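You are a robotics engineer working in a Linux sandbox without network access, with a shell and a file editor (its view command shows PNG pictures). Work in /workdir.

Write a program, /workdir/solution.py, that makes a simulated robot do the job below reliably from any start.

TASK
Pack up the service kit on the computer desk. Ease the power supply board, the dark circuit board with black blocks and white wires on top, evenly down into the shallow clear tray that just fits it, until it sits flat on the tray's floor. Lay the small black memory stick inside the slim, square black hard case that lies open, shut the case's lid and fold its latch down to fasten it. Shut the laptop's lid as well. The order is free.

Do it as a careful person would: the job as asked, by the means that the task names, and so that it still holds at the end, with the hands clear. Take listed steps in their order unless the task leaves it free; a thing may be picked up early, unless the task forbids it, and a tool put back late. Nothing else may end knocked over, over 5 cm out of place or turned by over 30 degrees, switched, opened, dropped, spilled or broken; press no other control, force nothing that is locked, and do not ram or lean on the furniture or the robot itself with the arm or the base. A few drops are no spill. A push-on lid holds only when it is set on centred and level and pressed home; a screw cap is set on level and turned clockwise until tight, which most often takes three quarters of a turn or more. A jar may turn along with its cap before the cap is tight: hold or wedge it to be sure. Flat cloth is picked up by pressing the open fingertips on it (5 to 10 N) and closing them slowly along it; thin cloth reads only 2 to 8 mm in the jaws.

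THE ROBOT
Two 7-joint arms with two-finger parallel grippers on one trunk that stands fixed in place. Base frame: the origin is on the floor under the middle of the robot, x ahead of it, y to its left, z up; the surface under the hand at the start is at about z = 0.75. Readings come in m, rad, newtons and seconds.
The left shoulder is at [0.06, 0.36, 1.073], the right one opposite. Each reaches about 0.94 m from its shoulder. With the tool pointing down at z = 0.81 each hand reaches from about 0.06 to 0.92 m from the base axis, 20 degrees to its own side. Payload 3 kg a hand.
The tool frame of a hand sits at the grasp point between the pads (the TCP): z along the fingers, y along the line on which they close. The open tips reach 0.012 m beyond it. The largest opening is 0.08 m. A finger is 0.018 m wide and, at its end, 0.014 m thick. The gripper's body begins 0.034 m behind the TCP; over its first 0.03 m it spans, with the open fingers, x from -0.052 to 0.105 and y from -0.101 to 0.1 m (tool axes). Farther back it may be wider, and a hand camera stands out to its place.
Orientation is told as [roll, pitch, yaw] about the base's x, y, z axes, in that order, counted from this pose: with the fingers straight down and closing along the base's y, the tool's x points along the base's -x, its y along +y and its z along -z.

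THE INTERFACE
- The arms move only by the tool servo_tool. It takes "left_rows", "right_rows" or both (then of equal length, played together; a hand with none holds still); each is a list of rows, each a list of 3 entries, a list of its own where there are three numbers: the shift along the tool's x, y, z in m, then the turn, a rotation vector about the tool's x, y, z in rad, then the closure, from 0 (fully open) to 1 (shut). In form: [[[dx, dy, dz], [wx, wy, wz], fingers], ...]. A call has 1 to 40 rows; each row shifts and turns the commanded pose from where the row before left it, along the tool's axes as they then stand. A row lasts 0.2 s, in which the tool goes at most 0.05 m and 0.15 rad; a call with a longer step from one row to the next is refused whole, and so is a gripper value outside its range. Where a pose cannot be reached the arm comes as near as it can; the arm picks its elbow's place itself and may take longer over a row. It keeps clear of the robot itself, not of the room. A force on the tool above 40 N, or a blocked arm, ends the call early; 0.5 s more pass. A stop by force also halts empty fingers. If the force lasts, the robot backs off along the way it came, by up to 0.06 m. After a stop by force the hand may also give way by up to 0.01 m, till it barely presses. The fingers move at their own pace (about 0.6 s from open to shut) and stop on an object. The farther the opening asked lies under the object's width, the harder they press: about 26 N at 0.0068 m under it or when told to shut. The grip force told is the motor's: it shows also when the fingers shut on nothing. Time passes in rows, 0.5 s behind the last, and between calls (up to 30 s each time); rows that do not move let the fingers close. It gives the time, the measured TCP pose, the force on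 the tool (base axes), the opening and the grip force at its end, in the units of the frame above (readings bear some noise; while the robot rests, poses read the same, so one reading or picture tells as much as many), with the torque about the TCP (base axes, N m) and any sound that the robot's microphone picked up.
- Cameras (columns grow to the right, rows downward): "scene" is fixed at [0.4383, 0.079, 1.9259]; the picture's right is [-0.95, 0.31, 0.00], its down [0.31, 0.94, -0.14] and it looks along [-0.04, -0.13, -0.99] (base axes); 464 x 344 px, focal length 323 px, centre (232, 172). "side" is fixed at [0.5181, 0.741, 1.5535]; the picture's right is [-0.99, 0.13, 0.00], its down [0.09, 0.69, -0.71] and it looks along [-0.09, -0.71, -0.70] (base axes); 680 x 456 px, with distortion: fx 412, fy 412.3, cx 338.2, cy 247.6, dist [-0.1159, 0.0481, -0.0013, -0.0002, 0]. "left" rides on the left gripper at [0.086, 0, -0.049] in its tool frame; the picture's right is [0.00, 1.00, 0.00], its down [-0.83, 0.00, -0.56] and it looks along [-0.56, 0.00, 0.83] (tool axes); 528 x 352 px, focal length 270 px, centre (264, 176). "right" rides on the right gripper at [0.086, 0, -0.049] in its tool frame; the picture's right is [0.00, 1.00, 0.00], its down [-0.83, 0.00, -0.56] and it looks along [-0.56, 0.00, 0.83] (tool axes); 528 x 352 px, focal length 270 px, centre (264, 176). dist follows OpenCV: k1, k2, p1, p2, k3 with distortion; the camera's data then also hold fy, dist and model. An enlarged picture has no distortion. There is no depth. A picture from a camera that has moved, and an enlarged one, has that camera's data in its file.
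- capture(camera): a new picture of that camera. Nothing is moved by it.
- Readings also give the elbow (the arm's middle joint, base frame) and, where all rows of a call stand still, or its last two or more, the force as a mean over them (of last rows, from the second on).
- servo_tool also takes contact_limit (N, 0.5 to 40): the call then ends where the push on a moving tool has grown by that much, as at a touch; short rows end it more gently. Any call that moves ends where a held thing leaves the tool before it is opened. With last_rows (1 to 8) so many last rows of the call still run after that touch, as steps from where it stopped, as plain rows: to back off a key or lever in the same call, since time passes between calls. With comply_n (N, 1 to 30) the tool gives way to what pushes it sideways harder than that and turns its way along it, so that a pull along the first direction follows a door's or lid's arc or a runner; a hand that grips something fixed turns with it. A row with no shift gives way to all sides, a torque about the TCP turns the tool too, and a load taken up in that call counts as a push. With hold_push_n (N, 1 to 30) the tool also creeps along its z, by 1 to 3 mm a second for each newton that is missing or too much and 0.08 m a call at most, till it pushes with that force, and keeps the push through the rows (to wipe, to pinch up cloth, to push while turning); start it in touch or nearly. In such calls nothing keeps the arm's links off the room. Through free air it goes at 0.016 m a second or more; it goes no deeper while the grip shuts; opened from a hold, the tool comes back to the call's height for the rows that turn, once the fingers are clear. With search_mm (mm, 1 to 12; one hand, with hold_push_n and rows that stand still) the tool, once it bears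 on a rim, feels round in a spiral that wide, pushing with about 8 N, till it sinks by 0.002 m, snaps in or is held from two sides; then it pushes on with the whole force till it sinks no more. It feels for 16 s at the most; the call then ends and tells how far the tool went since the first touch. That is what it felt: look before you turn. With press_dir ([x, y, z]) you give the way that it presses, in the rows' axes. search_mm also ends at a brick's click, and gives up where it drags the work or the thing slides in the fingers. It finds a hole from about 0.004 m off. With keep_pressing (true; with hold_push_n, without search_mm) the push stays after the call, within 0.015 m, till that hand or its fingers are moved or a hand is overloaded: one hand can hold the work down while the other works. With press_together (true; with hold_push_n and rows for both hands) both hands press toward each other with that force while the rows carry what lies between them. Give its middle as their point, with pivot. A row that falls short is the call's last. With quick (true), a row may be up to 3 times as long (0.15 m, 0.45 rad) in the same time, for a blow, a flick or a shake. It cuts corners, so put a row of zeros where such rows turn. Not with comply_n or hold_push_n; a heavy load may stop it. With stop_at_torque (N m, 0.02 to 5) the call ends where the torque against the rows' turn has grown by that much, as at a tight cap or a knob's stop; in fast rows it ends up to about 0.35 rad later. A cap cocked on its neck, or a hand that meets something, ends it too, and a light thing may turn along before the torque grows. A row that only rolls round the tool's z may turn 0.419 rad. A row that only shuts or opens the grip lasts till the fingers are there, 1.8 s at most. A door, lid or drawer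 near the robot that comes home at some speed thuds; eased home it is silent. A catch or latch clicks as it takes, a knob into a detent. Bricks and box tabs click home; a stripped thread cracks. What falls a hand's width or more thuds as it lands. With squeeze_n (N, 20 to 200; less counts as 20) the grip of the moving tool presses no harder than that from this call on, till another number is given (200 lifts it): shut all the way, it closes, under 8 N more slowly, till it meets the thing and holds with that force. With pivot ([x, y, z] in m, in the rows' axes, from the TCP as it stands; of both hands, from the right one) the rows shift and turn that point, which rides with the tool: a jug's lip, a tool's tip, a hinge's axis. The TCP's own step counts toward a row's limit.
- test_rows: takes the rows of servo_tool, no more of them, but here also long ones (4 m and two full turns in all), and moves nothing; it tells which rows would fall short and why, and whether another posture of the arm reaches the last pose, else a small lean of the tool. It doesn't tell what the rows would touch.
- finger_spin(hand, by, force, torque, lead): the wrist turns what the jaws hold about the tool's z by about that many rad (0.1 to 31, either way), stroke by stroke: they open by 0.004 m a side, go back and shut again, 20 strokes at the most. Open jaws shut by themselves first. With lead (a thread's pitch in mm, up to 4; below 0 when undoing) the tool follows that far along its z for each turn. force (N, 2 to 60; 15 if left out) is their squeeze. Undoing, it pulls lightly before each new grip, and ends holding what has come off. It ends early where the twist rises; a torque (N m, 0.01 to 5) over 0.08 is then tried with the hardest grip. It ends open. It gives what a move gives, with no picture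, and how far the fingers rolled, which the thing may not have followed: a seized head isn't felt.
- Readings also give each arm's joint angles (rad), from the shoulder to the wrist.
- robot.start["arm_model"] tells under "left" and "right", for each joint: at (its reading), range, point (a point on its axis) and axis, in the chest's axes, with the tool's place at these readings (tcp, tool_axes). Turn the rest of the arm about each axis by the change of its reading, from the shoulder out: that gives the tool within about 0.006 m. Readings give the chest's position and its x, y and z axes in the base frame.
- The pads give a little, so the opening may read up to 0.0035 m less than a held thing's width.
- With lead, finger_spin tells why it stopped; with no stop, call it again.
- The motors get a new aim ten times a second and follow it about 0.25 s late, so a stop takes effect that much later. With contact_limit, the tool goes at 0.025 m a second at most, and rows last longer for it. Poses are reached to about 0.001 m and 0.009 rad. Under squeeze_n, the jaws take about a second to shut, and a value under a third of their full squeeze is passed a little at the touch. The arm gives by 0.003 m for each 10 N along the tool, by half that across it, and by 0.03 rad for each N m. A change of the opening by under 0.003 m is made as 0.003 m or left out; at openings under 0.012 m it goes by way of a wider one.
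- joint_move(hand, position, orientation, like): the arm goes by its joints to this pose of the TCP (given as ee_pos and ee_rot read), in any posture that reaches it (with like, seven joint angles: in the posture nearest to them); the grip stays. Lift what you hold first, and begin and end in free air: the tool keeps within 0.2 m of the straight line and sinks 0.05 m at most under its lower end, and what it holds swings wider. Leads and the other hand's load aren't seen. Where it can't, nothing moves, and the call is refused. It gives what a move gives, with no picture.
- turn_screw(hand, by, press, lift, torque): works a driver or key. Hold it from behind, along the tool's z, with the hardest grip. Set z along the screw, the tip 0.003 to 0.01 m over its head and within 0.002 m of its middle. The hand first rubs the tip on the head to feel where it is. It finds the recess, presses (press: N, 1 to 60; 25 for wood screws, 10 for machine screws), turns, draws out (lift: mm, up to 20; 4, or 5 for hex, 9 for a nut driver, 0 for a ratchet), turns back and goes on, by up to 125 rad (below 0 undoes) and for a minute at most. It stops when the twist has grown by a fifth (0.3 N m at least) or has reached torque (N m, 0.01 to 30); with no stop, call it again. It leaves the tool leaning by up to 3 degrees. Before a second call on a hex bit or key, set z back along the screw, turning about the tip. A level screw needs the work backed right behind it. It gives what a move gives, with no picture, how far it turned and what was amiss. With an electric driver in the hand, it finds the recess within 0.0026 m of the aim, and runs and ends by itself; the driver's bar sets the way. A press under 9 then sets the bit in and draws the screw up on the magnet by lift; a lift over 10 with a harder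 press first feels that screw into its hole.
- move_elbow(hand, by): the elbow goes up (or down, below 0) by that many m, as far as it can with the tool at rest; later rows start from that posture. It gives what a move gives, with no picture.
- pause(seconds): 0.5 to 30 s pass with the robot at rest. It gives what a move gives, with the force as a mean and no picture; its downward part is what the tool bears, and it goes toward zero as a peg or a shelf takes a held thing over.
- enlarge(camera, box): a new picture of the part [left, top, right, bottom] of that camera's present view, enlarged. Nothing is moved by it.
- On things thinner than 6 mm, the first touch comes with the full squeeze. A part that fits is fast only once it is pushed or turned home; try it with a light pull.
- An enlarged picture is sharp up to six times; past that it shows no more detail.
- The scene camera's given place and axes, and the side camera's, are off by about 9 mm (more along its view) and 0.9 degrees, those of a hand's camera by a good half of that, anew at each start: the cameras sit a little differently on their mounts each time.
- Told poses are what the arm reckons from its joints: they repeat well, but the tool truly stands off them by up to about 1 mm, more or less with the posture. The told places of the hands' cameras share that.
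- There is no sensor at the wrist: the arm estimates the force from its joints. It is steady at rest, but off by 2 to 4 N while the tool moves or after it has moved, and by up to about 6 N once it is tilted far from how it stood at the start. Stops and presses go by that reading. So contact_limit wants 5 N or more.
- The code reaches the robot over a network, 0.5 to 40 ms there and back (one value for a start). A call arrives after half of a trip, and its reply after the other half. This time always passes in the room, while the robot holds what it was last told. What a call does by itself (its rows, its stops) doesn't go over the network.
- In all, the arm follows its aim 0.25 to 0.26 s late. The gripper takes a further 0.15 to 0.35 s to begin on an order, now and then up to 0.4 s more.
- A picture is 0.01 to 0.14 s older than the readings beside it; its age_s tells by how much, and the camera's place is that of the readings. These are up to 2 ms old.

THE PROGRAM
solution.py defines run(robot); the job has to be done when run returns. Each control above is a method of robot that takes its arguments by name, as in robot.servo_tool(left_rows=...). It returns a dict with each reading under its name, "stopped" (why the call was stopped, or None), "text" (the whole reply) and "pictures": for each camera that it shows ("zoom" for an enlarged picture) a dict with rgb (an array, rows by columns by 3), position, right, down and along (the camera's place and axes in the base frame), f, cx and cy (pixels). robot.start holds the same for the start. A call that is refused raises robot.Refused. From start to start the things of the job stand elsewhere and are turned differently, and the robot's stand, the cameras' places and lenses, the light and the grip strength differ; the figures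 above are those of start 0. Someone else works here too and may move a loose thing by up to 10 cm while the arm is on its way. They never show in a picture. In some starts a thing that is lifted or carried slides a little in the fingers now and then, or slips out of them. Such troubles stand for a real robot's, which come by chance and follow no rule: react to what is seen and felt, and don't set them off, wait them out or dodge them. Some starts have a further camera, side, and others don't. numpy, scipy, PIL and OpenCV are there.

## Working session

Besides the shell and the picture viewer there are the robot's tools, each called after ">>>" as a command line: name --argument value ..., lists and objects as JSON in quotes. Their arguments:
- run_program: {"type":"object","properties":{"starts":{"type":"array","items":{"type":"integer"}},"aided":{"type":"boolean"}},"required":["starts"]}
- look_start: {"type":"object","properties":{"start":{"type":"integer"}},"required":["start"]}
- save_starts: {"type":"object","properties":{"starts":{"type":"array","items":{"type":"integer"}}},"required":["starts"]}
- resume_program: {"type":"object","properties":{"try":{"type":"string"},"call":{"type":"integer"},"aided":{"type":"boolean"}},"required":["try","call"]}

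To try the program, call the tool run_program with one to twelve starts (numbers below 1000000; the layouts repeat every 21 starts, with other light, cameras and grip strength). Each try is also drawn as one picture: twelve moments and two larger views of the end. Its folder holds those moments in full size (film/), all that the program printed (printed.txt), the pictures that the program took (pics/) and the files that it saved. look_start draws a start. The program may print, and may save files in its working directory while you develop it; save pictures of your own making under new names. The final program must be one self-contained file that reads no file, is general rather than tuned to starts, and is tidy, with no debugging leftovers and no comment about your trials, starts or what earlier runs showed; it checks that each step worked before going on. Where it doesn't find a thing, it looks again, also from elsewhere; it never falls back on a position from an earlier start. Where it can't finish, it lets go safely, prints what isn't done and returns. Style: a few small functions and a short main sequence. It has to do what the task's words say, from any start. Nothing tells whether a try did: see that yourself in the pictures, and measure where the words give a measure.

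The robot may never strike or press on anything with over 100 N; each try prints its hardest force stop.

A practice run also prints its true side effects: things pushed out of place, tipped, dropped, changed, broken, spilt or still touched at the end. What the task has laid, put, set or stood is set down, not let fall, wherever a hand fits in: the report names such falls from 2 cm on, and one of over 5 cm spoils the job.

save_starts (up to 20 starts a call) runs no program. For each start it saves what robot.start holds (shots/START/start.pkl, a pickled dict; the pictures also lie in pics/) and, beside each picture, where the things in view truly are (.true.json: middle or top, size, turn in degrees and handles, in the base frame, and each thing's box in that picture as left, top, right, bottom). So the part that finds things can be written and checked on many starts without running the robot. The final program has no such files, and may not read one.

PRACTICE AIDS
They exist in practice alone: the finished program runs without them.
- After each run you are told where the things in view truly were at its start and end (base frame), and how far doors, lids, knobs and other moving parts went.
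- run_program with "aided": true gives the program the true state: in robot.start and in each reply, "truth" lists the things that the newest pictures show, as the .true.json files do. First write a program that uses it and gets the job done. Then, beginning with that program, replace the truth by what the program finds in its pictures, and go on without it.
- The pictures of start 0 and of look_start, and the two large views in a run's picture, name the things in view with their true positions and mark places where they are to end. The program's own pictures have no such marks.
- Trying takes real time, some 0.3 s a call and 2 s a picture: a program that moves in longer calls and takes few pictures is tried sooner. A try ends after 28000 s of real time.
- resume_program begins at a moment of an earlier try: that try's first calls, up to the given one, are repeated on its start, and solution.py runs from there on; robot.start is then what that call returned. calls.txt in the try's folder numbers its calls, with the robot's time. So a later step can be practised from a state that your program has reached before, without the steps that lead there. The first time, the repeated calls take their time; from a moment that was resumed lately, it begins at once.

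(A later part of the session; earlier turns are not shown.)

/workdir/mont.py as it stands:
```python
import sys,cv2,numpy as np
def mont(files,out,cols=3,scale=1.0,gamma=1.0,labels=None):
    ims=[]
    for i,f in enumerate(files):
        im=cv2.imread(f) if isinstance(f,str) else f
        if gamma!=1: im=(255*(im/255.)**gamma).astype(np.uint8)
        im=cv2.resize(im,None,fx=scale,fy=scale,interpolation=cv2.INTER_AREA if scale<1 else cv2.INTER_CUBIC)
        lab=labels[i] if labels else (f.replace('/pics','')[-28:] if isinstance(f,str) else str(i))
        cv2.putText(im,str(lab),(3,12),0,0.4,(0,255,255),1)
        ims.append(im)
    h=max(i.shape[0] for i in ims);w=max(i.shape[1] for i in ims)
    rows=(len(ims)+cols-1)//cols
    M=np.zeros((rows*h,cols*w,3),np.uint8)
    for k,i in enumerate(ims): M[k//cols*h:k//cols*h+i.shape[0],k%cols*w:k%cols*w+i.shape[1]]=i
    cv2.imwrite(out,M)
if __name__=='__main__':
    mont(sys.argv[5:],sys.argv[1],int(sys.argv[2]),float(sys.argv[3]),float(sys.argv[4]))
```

```bash
cd /workdir && ls && cat src/a_shapes.py
```

```text
dev.py
e003.npy
e1.py
e2.py
e3.py
e4.py
e5.py
fit007.pkl
lib0.py
mont.py
mount_left.pkl
mount_right.pkl
pics
plan.py
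runs
shots
solution.py
src
start0
t1.py
t2.py
t3.py
t4.py
t5.py
t6.py
t7.py
tab.py
truth.py
v
"""Pack the service kit: stick into the case, case shut and latched, board into the tray, laptop shut."""
import itertools

import cv2
import numpy as np
from scipy.ndimage import map_coordinates, maximum_filter
from scipy.optimize import least_squares
from scipy.spatial.transform import Rotation

PI = np.pi
DESK = 0.75
inv, norm, rad = np.linalg.inv, np.linalg.norm, np.radians


class Failed(Exception):
    """A step did not work out."""


# ---------------------------------------------------------------- frames and shapes

def shift(x=0.0, y=0.0, z=0.0):
    frame = np.eye(4)
    frame[:3, 3] = x, y, z
    return frame


def turn(x=0.0, y=0.0, z=0.0):
    """The frame turned by a rotation vector."""
    frame = np.eye(4)
    frame[:3, :3] = cv2.Rodrigues(np.array([x, y, z], float))[0]
    return frame


def apply(frame, points):
    return np.asarray(points, float) @ frame[:3, :3].T + frame[:3, 3]


def wrap(angle, period=2 * PI):
    return (angle + period / 2) % period - period / 2


class Box:
    """A part of a thing, given in mm. Traced parts have edges crisp enough to be fitted to pictures."""

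    def __init__(self, x, y, z, frame=None, bevel=0, traced=True):
        limits = np.array([x, y, z]) / 1000
        self.frame = (shift() if frame is None else frame) @ shift(*limits.mean(1))
        self.half = np.ptp(limits, axis=1) / 2
        self.traced = traced
        signs = np.array(list(itertools.product((-1, 1), repeat=3)))
        cuts = np.eye(3)[:2] * bevel / 1000
        self.corners = apply(self.frame, np.vstack([signs * (self.half - cut) for cut in cuts]))

    def distance(self, points):
        over = abs(apply(inv(self.frame), points)) - self.half
        return norm(np.maximum(over, 0), axis=-1) + np.minimum(over.max(-1), 0)


class Thing:
    """Boxes that stand at a place (x, y, yaw) on a level floor. The first box gives the footprint."""

    def __init__(self, name, parts, place=None, floor=DESK):
        self.name, self.parts, self.place, self.floor = name, parts, place, floor

    @property
    def frame(self):
        return shift(*self.place[:2], self.floor) @ turn(z=self.place[2])

    def at(self, place):
        return Thing(self.name, self.parts, np.array(place, float), self.floor)

    def distance(self, points):
        local = apply(inv(self.frame), points)
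        return np.min([part.distance(local) for part in self.parts], axis=0)


def case_lid(angle):
    """The lid's frame in the case's: the hinge runs along x, and the shut lid along -y."""
    return shift(0, 0.068, 0.023) @ turn(x=-rad(angle))


def case_parts(lid=110, latch=80):
    flap = case_lid(lid) @ shift(0, -0.134, 0.0025) @ turn(x=-rad(latch))
    return [Box((-65, 65), (-63, 67), (0, 22), bevel=6),
            Box((-65, 65), (-132, -1), (0, 6), case_lid(lid), bevel=4),
            Box((-15, 15), (-5, 4), (-18, 2), flap, traced=False),
            Box((-15, 15), (-68, -62), (12, 16), traced=False),
            Box((-62, 62), (66, 69), (21, 24), traced=False)]


def laptop_lid(angle):
    """The lid's frame in the laptop's: the hinge runs along y, and the shut lid along -x."""
    return shift(z=0.025) @ turn(y=rad(angle))


def laptop_parts(lid=101):
    return [Box((-231, 21), (-167.5, 167.5), (0, 21), bevel=6),
            Box((-229, 0), (-167.5, 167.5), (-4, 5), laptop_lid(lid), bevel=6)]


BOARD_PARTS = [Box((-65, 65), (-45, 45), (0, 2)),
               Box((-60, 41), (0, 35), (2, 38)),
               Box((-58, 40), (-34, -4), (2, 32), traced=False),
               Box((-60, 66), (-37, -24), (22, 50), traced=False)]
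TRAY_PARTS = [Box((-75, 75), (-55, 55), (0, 24), bevel=8)]
STICK_PARTS = [Box((-9, 9), (-31, 19), (0, 9), bevel=2),
               Box((-6, 6), (19, 31), (2, 7))]
```

```bash
cd /workdir && cat src/b_vision.py && cat lib0.py && cat dev.py && cat truth.py
```

```text
# ---------------------------------------------------------------- seeing

class View:
    """A hand camera's picture. Its warmth (red over blue) sets wood off from all else, also in shadow."""

    def __init__(self, picture, mount, fingers=()):
        rgb = cv2.GaussianBlur(picture["rgb"].astype(np.float32), (0, 0), 0.8)
        red, blue = rgb[..., 0], rgb[..., 2]
        self.warmth = (red - blue) / (red + blue + 20)
        self.light = np.log(rgb.mean(2) + 8)
        self.axes = np.stack([picture[key] for key in ("right", "down", "along")], 1)
        self.origin = np.asarray(picture["position"])
        self.f, self.centre = picture["f"], np.array([picture["cx"], picture["cy"]]) - 0.5
        self.size = np.array(red.shape[::-1])
        self.mount, self.fingers = mount, list(fingers)

    def local(self, points):
        return ((points - self.origin) @ self.axes - self.mount[:3]) @ cv2.Rodrigues(self.mount[3:])[0]

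    def project(self, points):
        local = self.local(points)
        return self.centre + self.f * local[..., :2] / np.maximum(local[..., 2:], 0.01)

    def shows(self, pixels, margin=4):
        return ((pixels >= margin) & (pixels < self.size - 1 - margin)).all(-1)

    def hides(self, corners, pixels, margin=0.0):
        """Which pixels lie within a margin of the outline of a convex body."""
        ring = cv2.convexHull(self.project(corners).astype(np.float32))[:, 0]
        normals = outward(np.roll(ring, -1, 0) - ring)
        return (pixels @ normals.T - (ring * normals).sum(1)).max(-1) < margin


def outward(sides):
    return sides[:, ::-1] * [1, -1] / (norm(sides, axis=1, keepdims=True) + 1e-9)


def sample(image, pixels):
    return map_coordinates(image, [pixels[..., 1], pixels[..., 0]], order=1, mode="nearest")


def outline(view, thing, others):
    """Points on the thing's free silhouette, in its own frame, and their outward normals in the picture."""
    frame = thing.frame
    covers = view.fingers + [apply(other.frame, part.corners) for other in others for part in other.parts]
    spacing = thing.parts[0].half.max() / 14
    points, normals = [np.zeros((0, 3))], [np.zeros((0, 2))]
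    for part in (part for part in thing.parts if part.traced):
        pixels = view.project(apply(frame, part.corners))
        ring = cv2.convexHull(pixels.astype(np.float32), returnPoints=False)[:, 0]
        after = np.roll(ring, -1)
        counts = (norm(part.corners[after] - part.corners[ring], axis=1) / spacing).astype(int)
        counts[counts < 4] = 0
        side = np.repeat(np.arange(len(ring)), counts)
        along = np.concatenate([(np.arange(n) + 1) / (n + 1) for n in counts])[:, None]
        spots = part.corners[ring[side]] * (1 - along) + part.corners[after[side]] * along
        normal = outward(pixels[after] - pixels[ring])[side]
        seen = view.project(apply(frame, spots))
        gap = 2 + 0.002 * view.f / np.maximum(view.local(apply(frame, spots))[:, 2], 0.01)
        keep = view.shows(seen)
        for cover in covers:
            keep &= ~view.hides(cover, seen, gap)
        for sibling in (sibling for sibling in thing.parts if sibling is not part):
            keep &= ~view.hides(apply(frame, sibling.corners), seen, 0 if sibling.traced else gap)
        points.append(spots[keep])
        normals.append(normal[keep])
    return np.vstack(points), np.vstack(normals)


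def edges(view, thing, others, reach):
    """Matches outline points to steps up in warmth within reach (m).

    Returns the matches' misfit in pixels as a function of the present places, and the number of points."""
    points, normals = outline(view, thing, others)
    world = apply(thing.frame, points)
    pixels, scale = view.project(world), view.f / view.local(world)[:, 2]
    span = np.clip(reach * scale, 3, 60)[:, None]
    steps = np.arange(-int(span.max(initial=3)) - 2, int(span.max(initial=3)) + 3)
    profile = sample(view.warmth, pixels[:, None] + steps[:, None] * normals[:, None])
    slope = profile[:, 2:] - profile[:, :-2]
    before, here, after = slope[:, :-2], slope[:, 1:-1], slope[:, 2:]
    merit = here * (here >= before) * (here > after) * np.clip(1 - 0.6 * (steps[2:-2] / span) ** 2, 0, 1)
    pick = np.arange(len(points)), merit.argmax(1)
    good = merit[pick] > 0.025
    bend = np.minimum(before[pick] - 2 * here[pick] + after[pick], -1e-6)
    found = pixels + normals * (steps[2:-2][pick[1]] + (before[pick] - after[pick]) / (2 * bend) + BIAS)[:, None]
    noise = np.hypot(0.4, 0.0004 * scale)[good]

    def misfit():
        return ((view.project(apply(thing.frame, points[good])) - found[good]) * normals[good]).sum(1) / noise
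    misfit.data=(points[good],found[good],normals[good],noise)
    return misfit, len(points)

BIAS=0.5
def fit(things, views, others=(), reaches=(0.012, 0.005, 0.002), mount=None):
    """Moves the things, and a camera's mount if given, till their outlines lie on the pictures' edges.

    Returns for each thing the share of its outline that was matched."""
    unknowns = [thing.place for thing in things] + ([] if mount is None else [mount])
    slack = np.array([0.01, 0.01, 0.2] * len(things) + ([] if mount is None else [0.001] * 3 + [0.0018] * 3))
    cuts = np.cumsum([len(unknown) for unknown in unknowns])[:-1]

    def residuals(values):
        for unknown, value in zip(unknowns, np.split(values, cuts)):
            unknown[:] = value
        errors = np.concatenate([misfit() for match in matches for misfit, _ in match])
        return np.concatenate([np.sign(errors) * soft * np.sqrt(np.log1p((errors / soft) ** 2)),
                               (values - prior) / slack])

    for reach in reaches:
        matches = [[edges(view, thing, [t for t in [*things, *others] if t is not thing], reach) for view in views]
                   for thing in things]
        values, soft = np.concatenate(unknowns), max(1.0, reach / 0.003)
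        prior = values * (np.arange(len(values)) < 3 * len(things))
        residuals(least_squares(residuals, values, x_scale=slack, max_nfev=10, ftol=1e-3).x)
    return [sum((abs(misfit()) < 2.5).sum() for misfit, _ in match) / max(30, sum(count for _, count in match))
            for match in matches]


def likely_places(thing, views, low, high, count):
    """The places between two corners where the thing's footprint stands out best from the wood."""
    part = thing.parts[0]
    cell = min(0.005, part.half[:2].min() / 3)
    pad = int(norm(part.half) / cell) + 8
    xs, ys = (np.arange(a - pad * cell, b + pad * cell, cell) for a, b in zip(low, high))
    grid = np.stack(np.broadcast_arrays(xs[:, None], ys, thing.floor + part.half[2]), -1)
    maps = []
    for view in views:
        pixels = view.project(grid)
        shown = view.shows(pixels, 0)
        for finger in view.fingers:
            shown &= ~view.hides(finger, pixels, 4)
        maps.append(np.where(shown, sample(view.warmth, pixels), np.nan))
    maps = np.array(maps, np.float32)
    rim = [(np.roll([sign, along], axis) * part.half[:2], np.roll([sign, 0], axis))
           for axis in (0, 1) for sign in (-1, 1)
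           for along in np.linspace(-0.75, 0.75, 2 + int(3 * part.half[1 - axis] / part.half[:2].max()))]
    yaws = np.arange(0, PI, rad(6))
    scores = np.zeros((len(yaws), len(xs) - 2 * pad, len(ys) - 2 * pad), np.float32)
    for score, yaw in zip(scores, yaws):
        for point, normal in rim:
            pair = (point + np.outer([-1.6, 2.6], normal * cell)) @ turn(z=yaw)[:2, :2].T
            inner, outer = (maps[:, i:i + score.shape[0], j:j + score.shape[1]]
                            for i, j in pad + np.rint(pair / cell).astype(int))
            score += np.nansum(np.tanh((outer - inner) / 0.2), 0)
    peaks = np.argwhere(scores == maximum_filter(scores, 9, mode=("wrap", "nearest", "nearest")))
    best = peaks[np.argsort(-scores[tuple(peaks.T)])[:count]]
    return [(xs[pad + i], ys[pad + j], yaws[k]) for k, i, j in best]


def search(thing, views, others, low, high):
    """The best fitting place of a thing between two corners, and the share of its outline matched there."""
    part = thing.parts[0]
    ways = 4 if abs(part.half[0] - part.half[1]) < 0.005 else 2
    best = None, 0.0
    for x, y, yaw in likely_places(thing, views, low, high, 4):
        if any(other.distance([x, y, other.floor + 0.001]) < 0 for other in others):
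            continue
        for way in yaw + np.arange(ways) * 2 * PI / ways:
            guess = thing.at([*apply(shift(x, y) @ turn(z=way), -part.frame[:3, 3])[:2], way])
            trials = [guess.at(guess.place) for _ in views]
            shares = np.array([fit([trial], [view], others)[0] for trial, view in zip(trials, views)])
            if shares.mean() > best[1]:
                best = np.average([trial.place for trial in trials], 0, shares ** 4), shares.mean()
    return best
import numpy as np, pickle, time
from scipy.spatial.transform import Rotation as Rot
R0=np.diag([-1.,1,-1])
def down(yaw): return Rot.from_euler('z',yaw).as_matrix()@R0
class Bot:
    def __init__(s,robot):
        s.r=robot; s.last=robot.start; s.grip={h:1-robot.start[h+'_width']/0.08 for h in('left','right')}
        for h in s.grip: s.grip[h]=float(np.clip(s.grip[h],0,1))
        s.T={}; s.upd(robot.start); s.shots=[]
    def upd(s,o):
        if 'left_ee_pos' in o: s.last=o
        for t in (o.get('truth') or {}).get('things',[]) if isinstance(o.get('truth'),dict) else (o.get('truth') or []):
            s.T[t['name']]=t
        return o
    def pose(s,h):
        return np.array(s.last[h+'_ee_pos']),Rot.from_euler('xyz',s.last[h+'_ee_rot']).as_matrix()@R0
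    def rows(s,h,way,step=0.045,turn=0.14):
        p,R=s.pose(h);rows=[]
        for q,Q in way:
            q=np.array(q,float); Q=R if Q is None else Q
            w=Rot.from_matrix(R.T@Q).as_rotvec()
            n=max(1,int(np.ceil(max(np.linalg.norm(q-p)/step,np.linalg.norm(w)/turn))))
            d=(q-p)/n
            for i in range(n):
                rows.append([(R.T@d).tolist(),(w/n).tolist(),s.grip[h]]); R=R@Rot.from_rotvec(w/n).as_matrix()
            p=q
        return rows
    def path(s,h,way,step=0.045,turn=0.14,say=False,**k):
        rows=s.rows(h,way,step,turn)
        for i in range(0,len(rows),40):
            o=s.upd(s.r.servo_tool(**{h+'_rows':rows[i:i+40]},**k))
            if o['stopped']: print('STOP',o['stopped']); break
        p,R=s.pose(h)
        print(h,'t',o['t'],'at',p.round(4),'err',(p-way[-1][0]).round(4),'F',o[h+'_ft_force'],'w',o[h+'_width'],o[h+'_finger_force'],o.get('sound',''))
        if say: print(o['text'],list(o.keys()),list(o.get('pictures',{})))
        return o
    def go(s,h,p,R=None,**k): return s.path(h,[(p,R)],**k)
    def hold(s,h,g,n=1,**k):
        s.grip[h]=g
        o=s.upd(s.r.servo_tool(**{h+'_rows':[[[0,0,0],[0,0,0],g]]*n},**k))
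        print(h,'grip',o[h+'_width'],o[h+'_finger_force'],o[h+'_ft_force'],o['stopped'],o.get('sound',''))
        return o
    def cap(s,c,box=None):
        o=s.r.capture(camera=c) if box is None else s.r.enlarge(camera=c,box=[int(b) for b in box])
        s.upd(o); p=list(o['pictures'].values())[0]
        return p
def proj(c,P):
    d=np.asarray(P,float)-c['position']; z=d@c['along']
    return np.stack([c['cx']+c['f']*(d@c['right'])/z,c['cy']+c['f']*(d@c['down'])/z],-1)
def view_pose(target,dist,yaw,pitch=0):
    R=Rot.from_euler('z',yaw).as_matrix()@Rot.from_euler('y',pitch).as_matrix()@R0
    cam=np.array(target)-dist*(R@np.array([-.56,0,.828]))
    return cam-R@np.array([.086,0,-.049]),R
def zoom(b,c,pic,P,r):
    u=proj(pic,P); z=(np.array(P)-pic['position'])@pic['along']; w=r*pic['f']/z
    return b.cap(c,[max(0,u[0]-w*1.3),max(0,u[1]-w),min(pic['rgb'].shape[1],u[0]+w*1.3),min(pic['rgb'].shape[0],u[1]+w)])
def tell(b,*names,cam='scene'):
    p=b.cap(cam)
    for n in names:
        t=b.T[n];print('   ',n,{k:v for k,v in t.items() if k in('centre','top','yaw','tilt','now','pivot')})
    return p
def frame(t,key='centre'):
    c=np.array([*t[key][:2],.75]);Rz=Rot.from_euler('z',t['yaw'],degrees=True).as_matrix()
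    return lambda *v:c+Rz@np.array(v)
def wrap(a,per=2*np.pi): return (a+per/2)%per-per/2
def tilt(yaw,ax,ang): return Rot.from_rotvec(np.array(ax,float)*ang).as_matrix()@down(yaw)
BO,TR,ST,CA,LI,LA,LP='power supply board','parts tray','memory stick','hard tool wallet','hard tool wallet lid','hard tool wallet latch','laptop lid'
import numpy as np,cv2,json,glob,itertools
from scipy.spatial.transform import Rotation as Rot
from scipy.optimize import least_squares
from mont import mont
def load(f):
    c=json.load(open(f.replace('.png','.json')))
    for k in('position','right','down','along'): c[k]=np.array(c[k])
    c['rgb']=cv2.imread(f)[...,::-1].copy(); c['file']=f; return c
def ext(c,e):
    A=np.stack([c['right'],c['down'],c['along']],1)
    return c['position']+A@e[:3],A@Rot.from_rotvec(e[3:6]).as_matrix()
def proj(c,P,e=np.zeros(6)):
    p,A=ext(c,e);d=(np.asarray(P)-p)@A
    return d[...,:2]/d[...,2:]*c['f']+[c['cx']-.5,c['cy']-.5]
def ray(c,u,e=np.zeros(6)):
    p,A=ext(c,e);u=np.asarray(u,float)
    d=np.concatenate([(u-[c['cx']-.5,c['cy']-.5])/c['f'],np.ones(u.shape[:-1]+(1,))],-1)@A.T
    return p,d/np.linalg.norm(d,axis=-1,keepdims=True)
def tri(obs,e=np.zeros(6)):
    M=np.zeros((3,3));b=np.zeros(3)
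    for c,u in obs:
        p,d=ray(c,u,e);Q=np.eye(3)-np.outer(d,d);M+=Q;b+=Q@p
    P=np.linalg.solve(M,b);return P,max(np.linalg.norm(proj(c,P,e)-u) for c,u in obs)
def calib(pics,verbose=True):
    sift=cv2.SIFT_create(1500,contrastThreshold=0.015,enable_precise_upscale=True);F=[]
    for c in pics:
        g=(255*(cv2.cvtColor(c['rgb'],cv2.COLOR_RGB2GRAY)/255)**.7).astype(np.uint8)
        k,d=sift.detectAndCompute(g,None);F.append((np.array([a.pt for a in k]),d))
    M=[]
    for i,j in itertools.combinations(range(len(pics)),2):
        if np.linalg.norm(pics[i]['position']-pics[j]['position'])<.02: continue
        m=[a for a,b in cv2.BFMatcher().knnMatch(F[i][1],F[j][1],k=2) if a.distance<.75*b.distance]
        if m: M.append([pics[i],pics[j],F[i][0][[a.queryIdx for a in m]],F[j][0][[a.trainIdx for a in m]]])
    def res1(m,e):
        p,a=ray(m[0],m[2],e);q,b=ray(m[1],m[3],e);t=(q-p)/np.linalg.norm(q-p)
        na,nb=np.cross(t,a),np.cross(t,b)
        return (na*b).sum(1)/np.sqrt((na**2).sum(1)/m[1]['f']**2+(nb**2).sum(1)/m[0]['f']**2)
    e=np.zeros(6)
    for gate,sc in((25,3),(4,.7),(1.2,.3)):
        K=[]
        for m in M:
            k=abs(res1(m,e))<gate;K.append([m[0],m[1],m[2][k],m[3][k]])
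        r=least_squares(lambda e:np.concatenate([res1(m,e) for m in K]+[.1*e/np.array([.004]*3+[.006]*3)]),e,loss='cauchy',f_scale=sc,x_scale=.005);e=r.x
    if verbose: print(len(r.fun),np.median(abs(r.fun)).round(3),(e*1000).round(2),(np.sqrt(np.diag(np.linalg.inv(r.jac.T@r.jac)))*300).round(2))
    return e
def boxv(x0,x1,y0,y1,z0,z1): return np.array(list(itertools.product((x0,x1),(y0,y1),(z0,z1))))/1000
ED=[(a,b) for a in range(8) for b in range(a) if bin(a^b).count('1')==1]
def place(V,x,y,yaw): return Rot.from_euler('z',yaw).apply(V)+[x,y,.75]
def overlay(c,boxes,e,sc=2,gamma=.45,crop=None):
    im=(255*(c['rgb'][...,::-1]/255)**gamma).astype(np.uint8);im=cv2.resize(im,None,fx=sc,fy=sc,interpolation=cv2.INTER_CUBIC)
    cols=[(0,255,0),(255,255,0),(255,0,255),(0,255,255),(255,100,100),(255,255,255)]
    for k,V in enumerate(boxes):
        for a,b in ED:
            L=V[a]+np.linspace(0,1,21)[:,None]*(V[b]-V[a]);L=L[(L-c['position'])@c['along']>.02]
            if len(L)<2: continue
            u=((proj(c,L[[0,-1]],e)+.5)*sc-.5)*16
            cv2.line(im,tuple(u[0].astype(int).tolist()),tuple(u[1].astype(int).tolist()),cols[k%6],1,cv2.LINE_8,4)
    return im
import pickle
def dataset(run):
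    log=pickle.load(open(f'runs/{run}/log.pkl','rb'))
    F=[f for f in sorted(glob.glob(f'runs/{run}/pics/*.png')) if '/000_' not in f]
    assert len(F)==len(log)
    return [dict(load(f),hand=h,tag=t,T=T) for f,(h,t,T) in zip(F,log)]
import json,glob,pickle
def truth(s):
    T={}
    for f in sorted(glob.glob(f'shots/{s}/pics/*.true.json')):
        for t in json.load(open(f))['things']:
            if t['name']=='parts tray' and 'top' not in t: continue
            T[t['name']]=t
    return T
```

```bash
cd /workdir && cat e2.py e3.py e5.py && cat t5.py t6.py t7.py
```

```text
def run(robot):
    b=Bot(robot);h='right'
    b.go('left',[.35,.25,1.15],down(0))
    F=frame(b.T[BO]);y=wrap(np.radians(b.T[BO]['yaw']),np.pi)
    b.go(h,F(-.009,0,.2),down(y));tell(b,BO,TR,CA,ST,cam=h)
    F=frame(b.T[BO]);y=wrap(np.radians(b.T[BO]['yaw']),np.pi)
    b.go(h,F(-.009,0,.09),down(y));tell(b,BO,cam=h)
    b.go(h,F(-.009,0,.028),down(y),contact_limit=6)
    b.hold(h,1,squeeze_n=40);tell(b,BO,cam=h)
    b.go(h,F(-.009,0,.07),down(y),step=.015);tell(b,BO,TR,cam=h)
    G=frame(b.T[TR],'top');y=y+wrap(np.radians(b.T[TR]['yaw'])-y,np.pi)
    b.go(h,G(-.009,0,.07),down(y),step=.025);tell(b,BO,TR,cam=h)
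    o=b.go(h,G(-.009,0,.025),down(y),contact_limit=6,step=.004);tell(b,BO,TR,cam=h)
    b.hold(h,0);b.go(h,G(-.009,0,.2),down(y));tell(b,BO,TR,cam=h)
    h='left';pv=np.array(b.T[LP]['pivot'])
    def lid(a,r,n):
        a=np.radians(a);return pv+r*np.array([-np.cos(a),0,np.sin(a)])+n*np.array([np.sin(a),0,np.cos(a)])
    b.go('right',[pv[0]-.08,-.3,1.0],Rot.from_euler('z',np.pi/2).as_matrix()@tilt(0,[0,1,0],-.75));b.cap('right')
    b.grip[h]=1;R=tilt(0,[0,1,0],-.45)
    b.go(h,lid(101,.228,.005)+[.022,0,.04],R);tell(b,LP,cam='right');b.cap('left');b.cap('side')
    b.go(h,lid(101,.228,.005)+[.022,0,-.008],R,contact_limit=6);tell(b,LP,cam='right')
    for a in(90,80,70,60,50,40,30,20,10,5,2,0):
        b.go(h,lid(a,.222-(101-a)*.0003,.018+(101-a)*.00003),R,step=.015);tell(b,LP,'laptop',cam='right')
    b.go(h,lid(0,.192,.01),R,contact_limit=8);tell(b,LP,'laptop',cam='right')
    b.go(h,lid(0,.192,.2),R);tell(b,LP,'laptop',cam='right')
def run(robot):
    b=Bot(robot);h='right';b.cap('scene')
    C=frame(b.T[CA]);y=np.radians(b.T[CA]['yaw']);R=down(y)
    b.go('left',[.42,.0,.95],Rot.from_euler('z',-.9).as_matrix()@tilt(0,[0,1,0],-.4))
    def lid(a,r,n,x=-.04):
        a=np.radians(a);return C(x,.068-r*np.cos(a)+n*np.sin(a),.023+r*np.sin(a)+n*np.cos(a))
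    def st(z=False):
        p=b.cap('left');T=b.T
        print('      case',T[CA]['centre'],T[CA]['yaw'],T[CA]['tilt'],'lid',T[LI]['now'],'latch',T[LA]['now'])
        if z: zoom(b,'left',p,C(0,-.07,.02),.04)
    b.grip[h]=1
    b.go(h,lid(110,.125,.032)+[0,0,.07],R);st()
    b.go(h,lid(110,.125,.032),R,contact_limit=6);st()
    for a in(100,90,80,65,50,35,20,10,3):
        b.go(h,lid(a,.12-(110-a)*.0001,.021),R,step=.012);st()
    b.go(h,lid(0,.11,.012),R,contact_limit=6);st()
    b.path(h,[(lid(0,.11,.05),R),(C(0,-.092,.07),R)]);st(1)
    for z in(.04,.035,.03,.025,.02,.017):
        b.go(h,C(0,-.092,z),R,step=.004);st(1)
    for yy in(-.088,-.085,-.082,-.079,-.076):
        b.go(h,C(0,yy,.017),R,step=.002);st(1)
    b.path(h,[(C(0,-.1,.02),R),(C(0,-.1,.12),R)]);st(1);b.cap(h)
def run(robot):
    b=Bot(robot);pv=np.array(b.T[LP]['pivot']);O=np.array([*pv[:2],.75]);log=[]
    import builtins;pr=builtins.print
    globals()['print']=lambda *a:pr(*a) if a[0]=='STOP' else None
    def shot(h,tag,zs=()):
        b.hold(h,b.grip[h]);p=b.cap(h);log.append((h,tag,dict(b.T)))
        for n,r in zs:
            t=b.T[n];c=np.array(t.get('centre') or t['top'])
            if n==CA: c=(c+b.T[LI]['centre'])/2
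            try: zoom(b,h,p,c,r);log.append((h,n,dict(b.T)))
            except robot.Refused as x: pr(x)
    h='left';b.grip={'left':1,'right':1}
    b.go(h,[.38,.15,1.17],down(0));shot(h,'first')
    def lid(a,r,n):
        a=np.radians(a);return pv+r*np.array([-np.cos(a),0,np.sin(a)])+n*np.array([np.sin(a),0,np.cos(a)])
    R=tilt(0,[0,1,0],-.45)
    b.go(h,lid(101,.228,.005)+[.03,0,.04],R)
    b.path(h,[(lid(101,.228,.005)+[.03,0,-.008],R)]+[(lid(a,.222-(101-a)*.0003,.02),R) for a in range(100,-1,-10)],step=.018)
    b.go(h,lid(0,.192,.25),R)
    for yaw,pitch in((-2.8,.4),(-1.57,.3),(0,.2),(1.2,.3)):
        y0=b.__dict__.get('y',0);p,R=view_pose(O+[-.15,.1,0],.42,yaw,pitch)
        b.path(h,[((p+b.pose(h)[0])/2,down((y0+yaw)/2)),(p,R)]);b.y=yaw;shot(h,'survey',[(ST,.06)])
    b.go(h,[.35,.3,1.1],down(0));h='right';b.y=0
    for yaw,pitch in((-1.5,.15),(0,.3),(1.57,.45),(2.9,.4)):
        p,R=view_pose(O+[-.08,-.44,0],.5,yaw,pitch)
        b.go(h,p,R);shot(h,'survey',[(BO,.1),(TR,.11),(CA,.15)])
    pickle.dump(log,open('log.pkl','wb'))
import sys,time,pickle
import dev
exec(open('src/a_shapes.py').read()+open('src/b_vision.py').read())
NM={'case':'hard tool wallet','board':'power supply board','tray':'parts tray','stick':'memory stick'}
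def tplace(T,n):
    if n=='laptop': return np.array([*T['laptop lid']['pivot'][:2],0.])
    t=T[NM[n]];return np.array([*(t.get('centre') or t['top'])[:2],rad(t['yaw'])])
def mk(c,m):
    A=np.stack([c['right'],c['down'],c['along']],1);Ct=np.array([[0,1,0],[-.828,0,-.5605],[-.5605,0,.828]]).T
    R=A@Ct.T;F=np.eye(4);F[:3,:3]=R;F[:3,3]=c['position']-R@[.086,0,-.049]
    return View(c,m,[apply(F,[[x,y*w,z] for x in(-.012,.012) for y in(-1,1) for w,z in((.018,.015),(.035,-.034))])])
def err(t,T,per=2*PI):
    d=t.place-tplace(T,t.name);return f'{t.name} {d[0]*1e3:5.1f} {d[1]*1e3:5.1f} {np.degrees(wrap(d[2],PI if t.name=="tray" else 2*PI)):6.1f}'
if __name__=='__main__':
  out={}
  for s in (0,1,2,3,4,5,7,9,14,16,17,19):
    D=dev.dataset(f'007_start{s}');t0=time.time()
    m=np.zeros(6);T=D[-1]['T']
    lap=Thing('laptop',laptop_parts(0),tplace(T,'laptop'));o=lap.place[:2]
    V=[mk(c,m) for c in D if c['hand']=='right' and c['tag']=='survey'];Z=[mk(c,m) for c in D if c['hand']=='right' and c['tag']!='survey']
    th=[Thing('case',case_parts()),Thing('tray',TRAY_PARTS),Thing('board',BOARD_PARTS)];known=[lap];q=[]
    for t in th:
        t.place,sh=search(t,V,known,o+[-.3,-.7],o+[.18,-.2]);known.append(t);q.append(sh)
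    t1=time.time();q2=fit(th,Z,[lap],mount=m)
    print(s,np.round(q,2),np.round(q2,2),' | '.join(err(t,T) for t in th),(m*1e3).round(1),round(t1-t0,1),round(time.time()-t1,1))
    out[s]=(m,[t.place for t in th])
  pickle.dump(out,open('fit007.pkl','wb'))
exec(open('t5.py').read().split("if __name__")[0])
def draw(c,v,things,sc=2):
    im=(255*(c['rgb'][...,::-1]/255)**.5).astype(np.uint8);im=cv2.resize(im,None,fx=sc,fy=sc,interpolation=cv2.INTER_CUBIC)
    for t in things:
        p,n=outline(v,t,[o for o in things if o is not t])
        for u in v.project(apply(t.frame,p)): cv2.circle(im,tuple((((u+.5)*sc-.5)*16).astype(int).tolist()),20,(0,255,0),-1,cv2.LINE_AA,4)
    return im
if __name__=='__main__':
  s=int(sys.argv[1]);D=dev.dataset(f'007_start{s}');m=np.zeros(6);T=D[-1]['T']
  th=[Thing('case',case_parts()),Thing('tray',TRAY_PARTS),Thing('board',BOARD_PARTS)]
  for t in th: t.place=tplace(T,t.name)
  C=[c for c in D if c['hand']=='right' and c['tag']!='survey'];Z=[mk(c,m) for c in C]
  print(fit(th,Z,[],mount=m),m)
  dev.mont([draw(c,v,th)[:,120:940] for c,v in zip(C,Z) if c['tag']==NM[sys.argv[2]]],'v/a.png',2,1)
exec(open('t5.py').read().split("if __name__")[0])
hand=sys.argv[1]
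parts={'case':case_parts(),'tray':TRAY_PARTS,'board':BOARD_PARTS} if hand=='right' else {'laptop':laptop_parts(0),'stick':STICK_PARTS}
traced=[(n,i) for n in parts for i,p in enumerate(parts[n]) if p.traced]
sets=[]
for s in (0,1,2,3,4,5,7,9,14,16,17,19):
    D=dev.dataset(f'007_start{s}');m=np.zeros(6);T=D[-1]['T']
    th=[Thing(n,parts[n],tplace(T,n)) for n in parts]
    Z=[mk(c,m) for c in D if c['hand']==hand and c['tag']!=('survey' if hand=='right' else 'first')]
    fit(th,Z,[],mount=m);sets.append((s,th,Z,m,T))
tot={k:np.zeros(6) for k in traced}
for it in range(5):
    nd=6*len(traced);k=6+3*len(parts);N=nd+k*len(sets);H=np.zeros((N,N));g=np.zeros(N);allr=[]
    for si,(s,th,Z,m,T) in enumerate(sets):
        o=nd+k*si
        for ti,t in enumerate(th):
            for v in Z:
                mf,_=edges(v,t,[x for x in th if x is not t],.003);P,found,nn,noise=mf.data
                if not len(P): continue
                f=lambda P:((v.project(apply(t.frame,P))-found)*nn).sum(1)/noise
                r=f(P);J=np.zeros((len(r),N));allr.append(r)
                for j in range(6): m[j]+=1e-5;J[:,o+j]=(f(P)-r)/1e-5;m[j]-=1e-5
                for j in range(3): t.place[j]+=1e-5;J[:,o+6+3*ti+j]=(f(P)-r)/1e-5;t.place[j]-=1e-5
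                own=np.argmin([abs(p.distance(P))+(not p.traced) for p in t.parts],0)
                for i,p in enumerate(t.parts):
                    if not p.traced: continue
                    sl=apply(inv(p.frame),P)/p.half;b=6*traced.index((t.name,i))
                    for a in range(3):
                        d=(f(P+1e-5*p.frame[:3,a])-r)/1e-5*(own==i)
                        J[:,b+2*a]=d*(1-sl[:,a])/2;J[:,b+2*a+1]=d*(1+sl[:,a])/2
                w=1/(1+(r/1.5)**2)/15;H+=J.T@(J*w[:,None]);g+=J.T@(w*r)
            sg=np.array([.0007,.0007,.006]);ii=o+6+3*ti+np.arange(3);H[ii,ii]+=1/sg**2;g[ii]+=(t.place-tplace(T,t.name))/sg**2
        ii=o+np.arange(6);sg=np.array([.003,.003,.005]+[.005]*3);H[ii,ii]+=1/sg**2;g[ii]+=m/sg**2
    ii=np.arange(nd);H[ii,ii]+=1/.003**2;g[ii]+=np.concatenate(list(tot.values()))/.003**2
    d=-np.linalg.solve(H,g);print('med',np.median(abs(np.concatenate(allr))))
    for b,(n,i) in enumerate(traced):
        p=parts[n][i];dd=d[6*b:6*b+6].reshape(3,2);tot[n,i]+=dd.ravel()
        sl=apply(inv(p.frame),p.corners)/p.half;p.half=p.half+(dd[:,1]-dd[:,0])/2;p.frame=p.frame@shift(*dd.mean(1));p.corners=apply(p.frame,sl*p.half)
    for si,(s,th,Z,m,T) in enumerate(sets):
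        o=nd+k*si;m+=d[o:o+6]
        for ti,t in enumerate(th): t.place+=d[o+6+3*ti:o+9+3*ti]
for k in tot: print(k,(tot[k]*1e3).round(1))
out={}
for s,th,Z,m,T in sets:
    m0=m.copy();out[s]=m0;q=fit(th,Z,[],mount=m);print(s,np.round(q,2),' | '.join(err(t,T) for t in th),(m0*1e3).round(1),((m-m0)*1e3).round(1))
pickle.dump(out,open(f'mount_{hand}.pkl','wb'))
```

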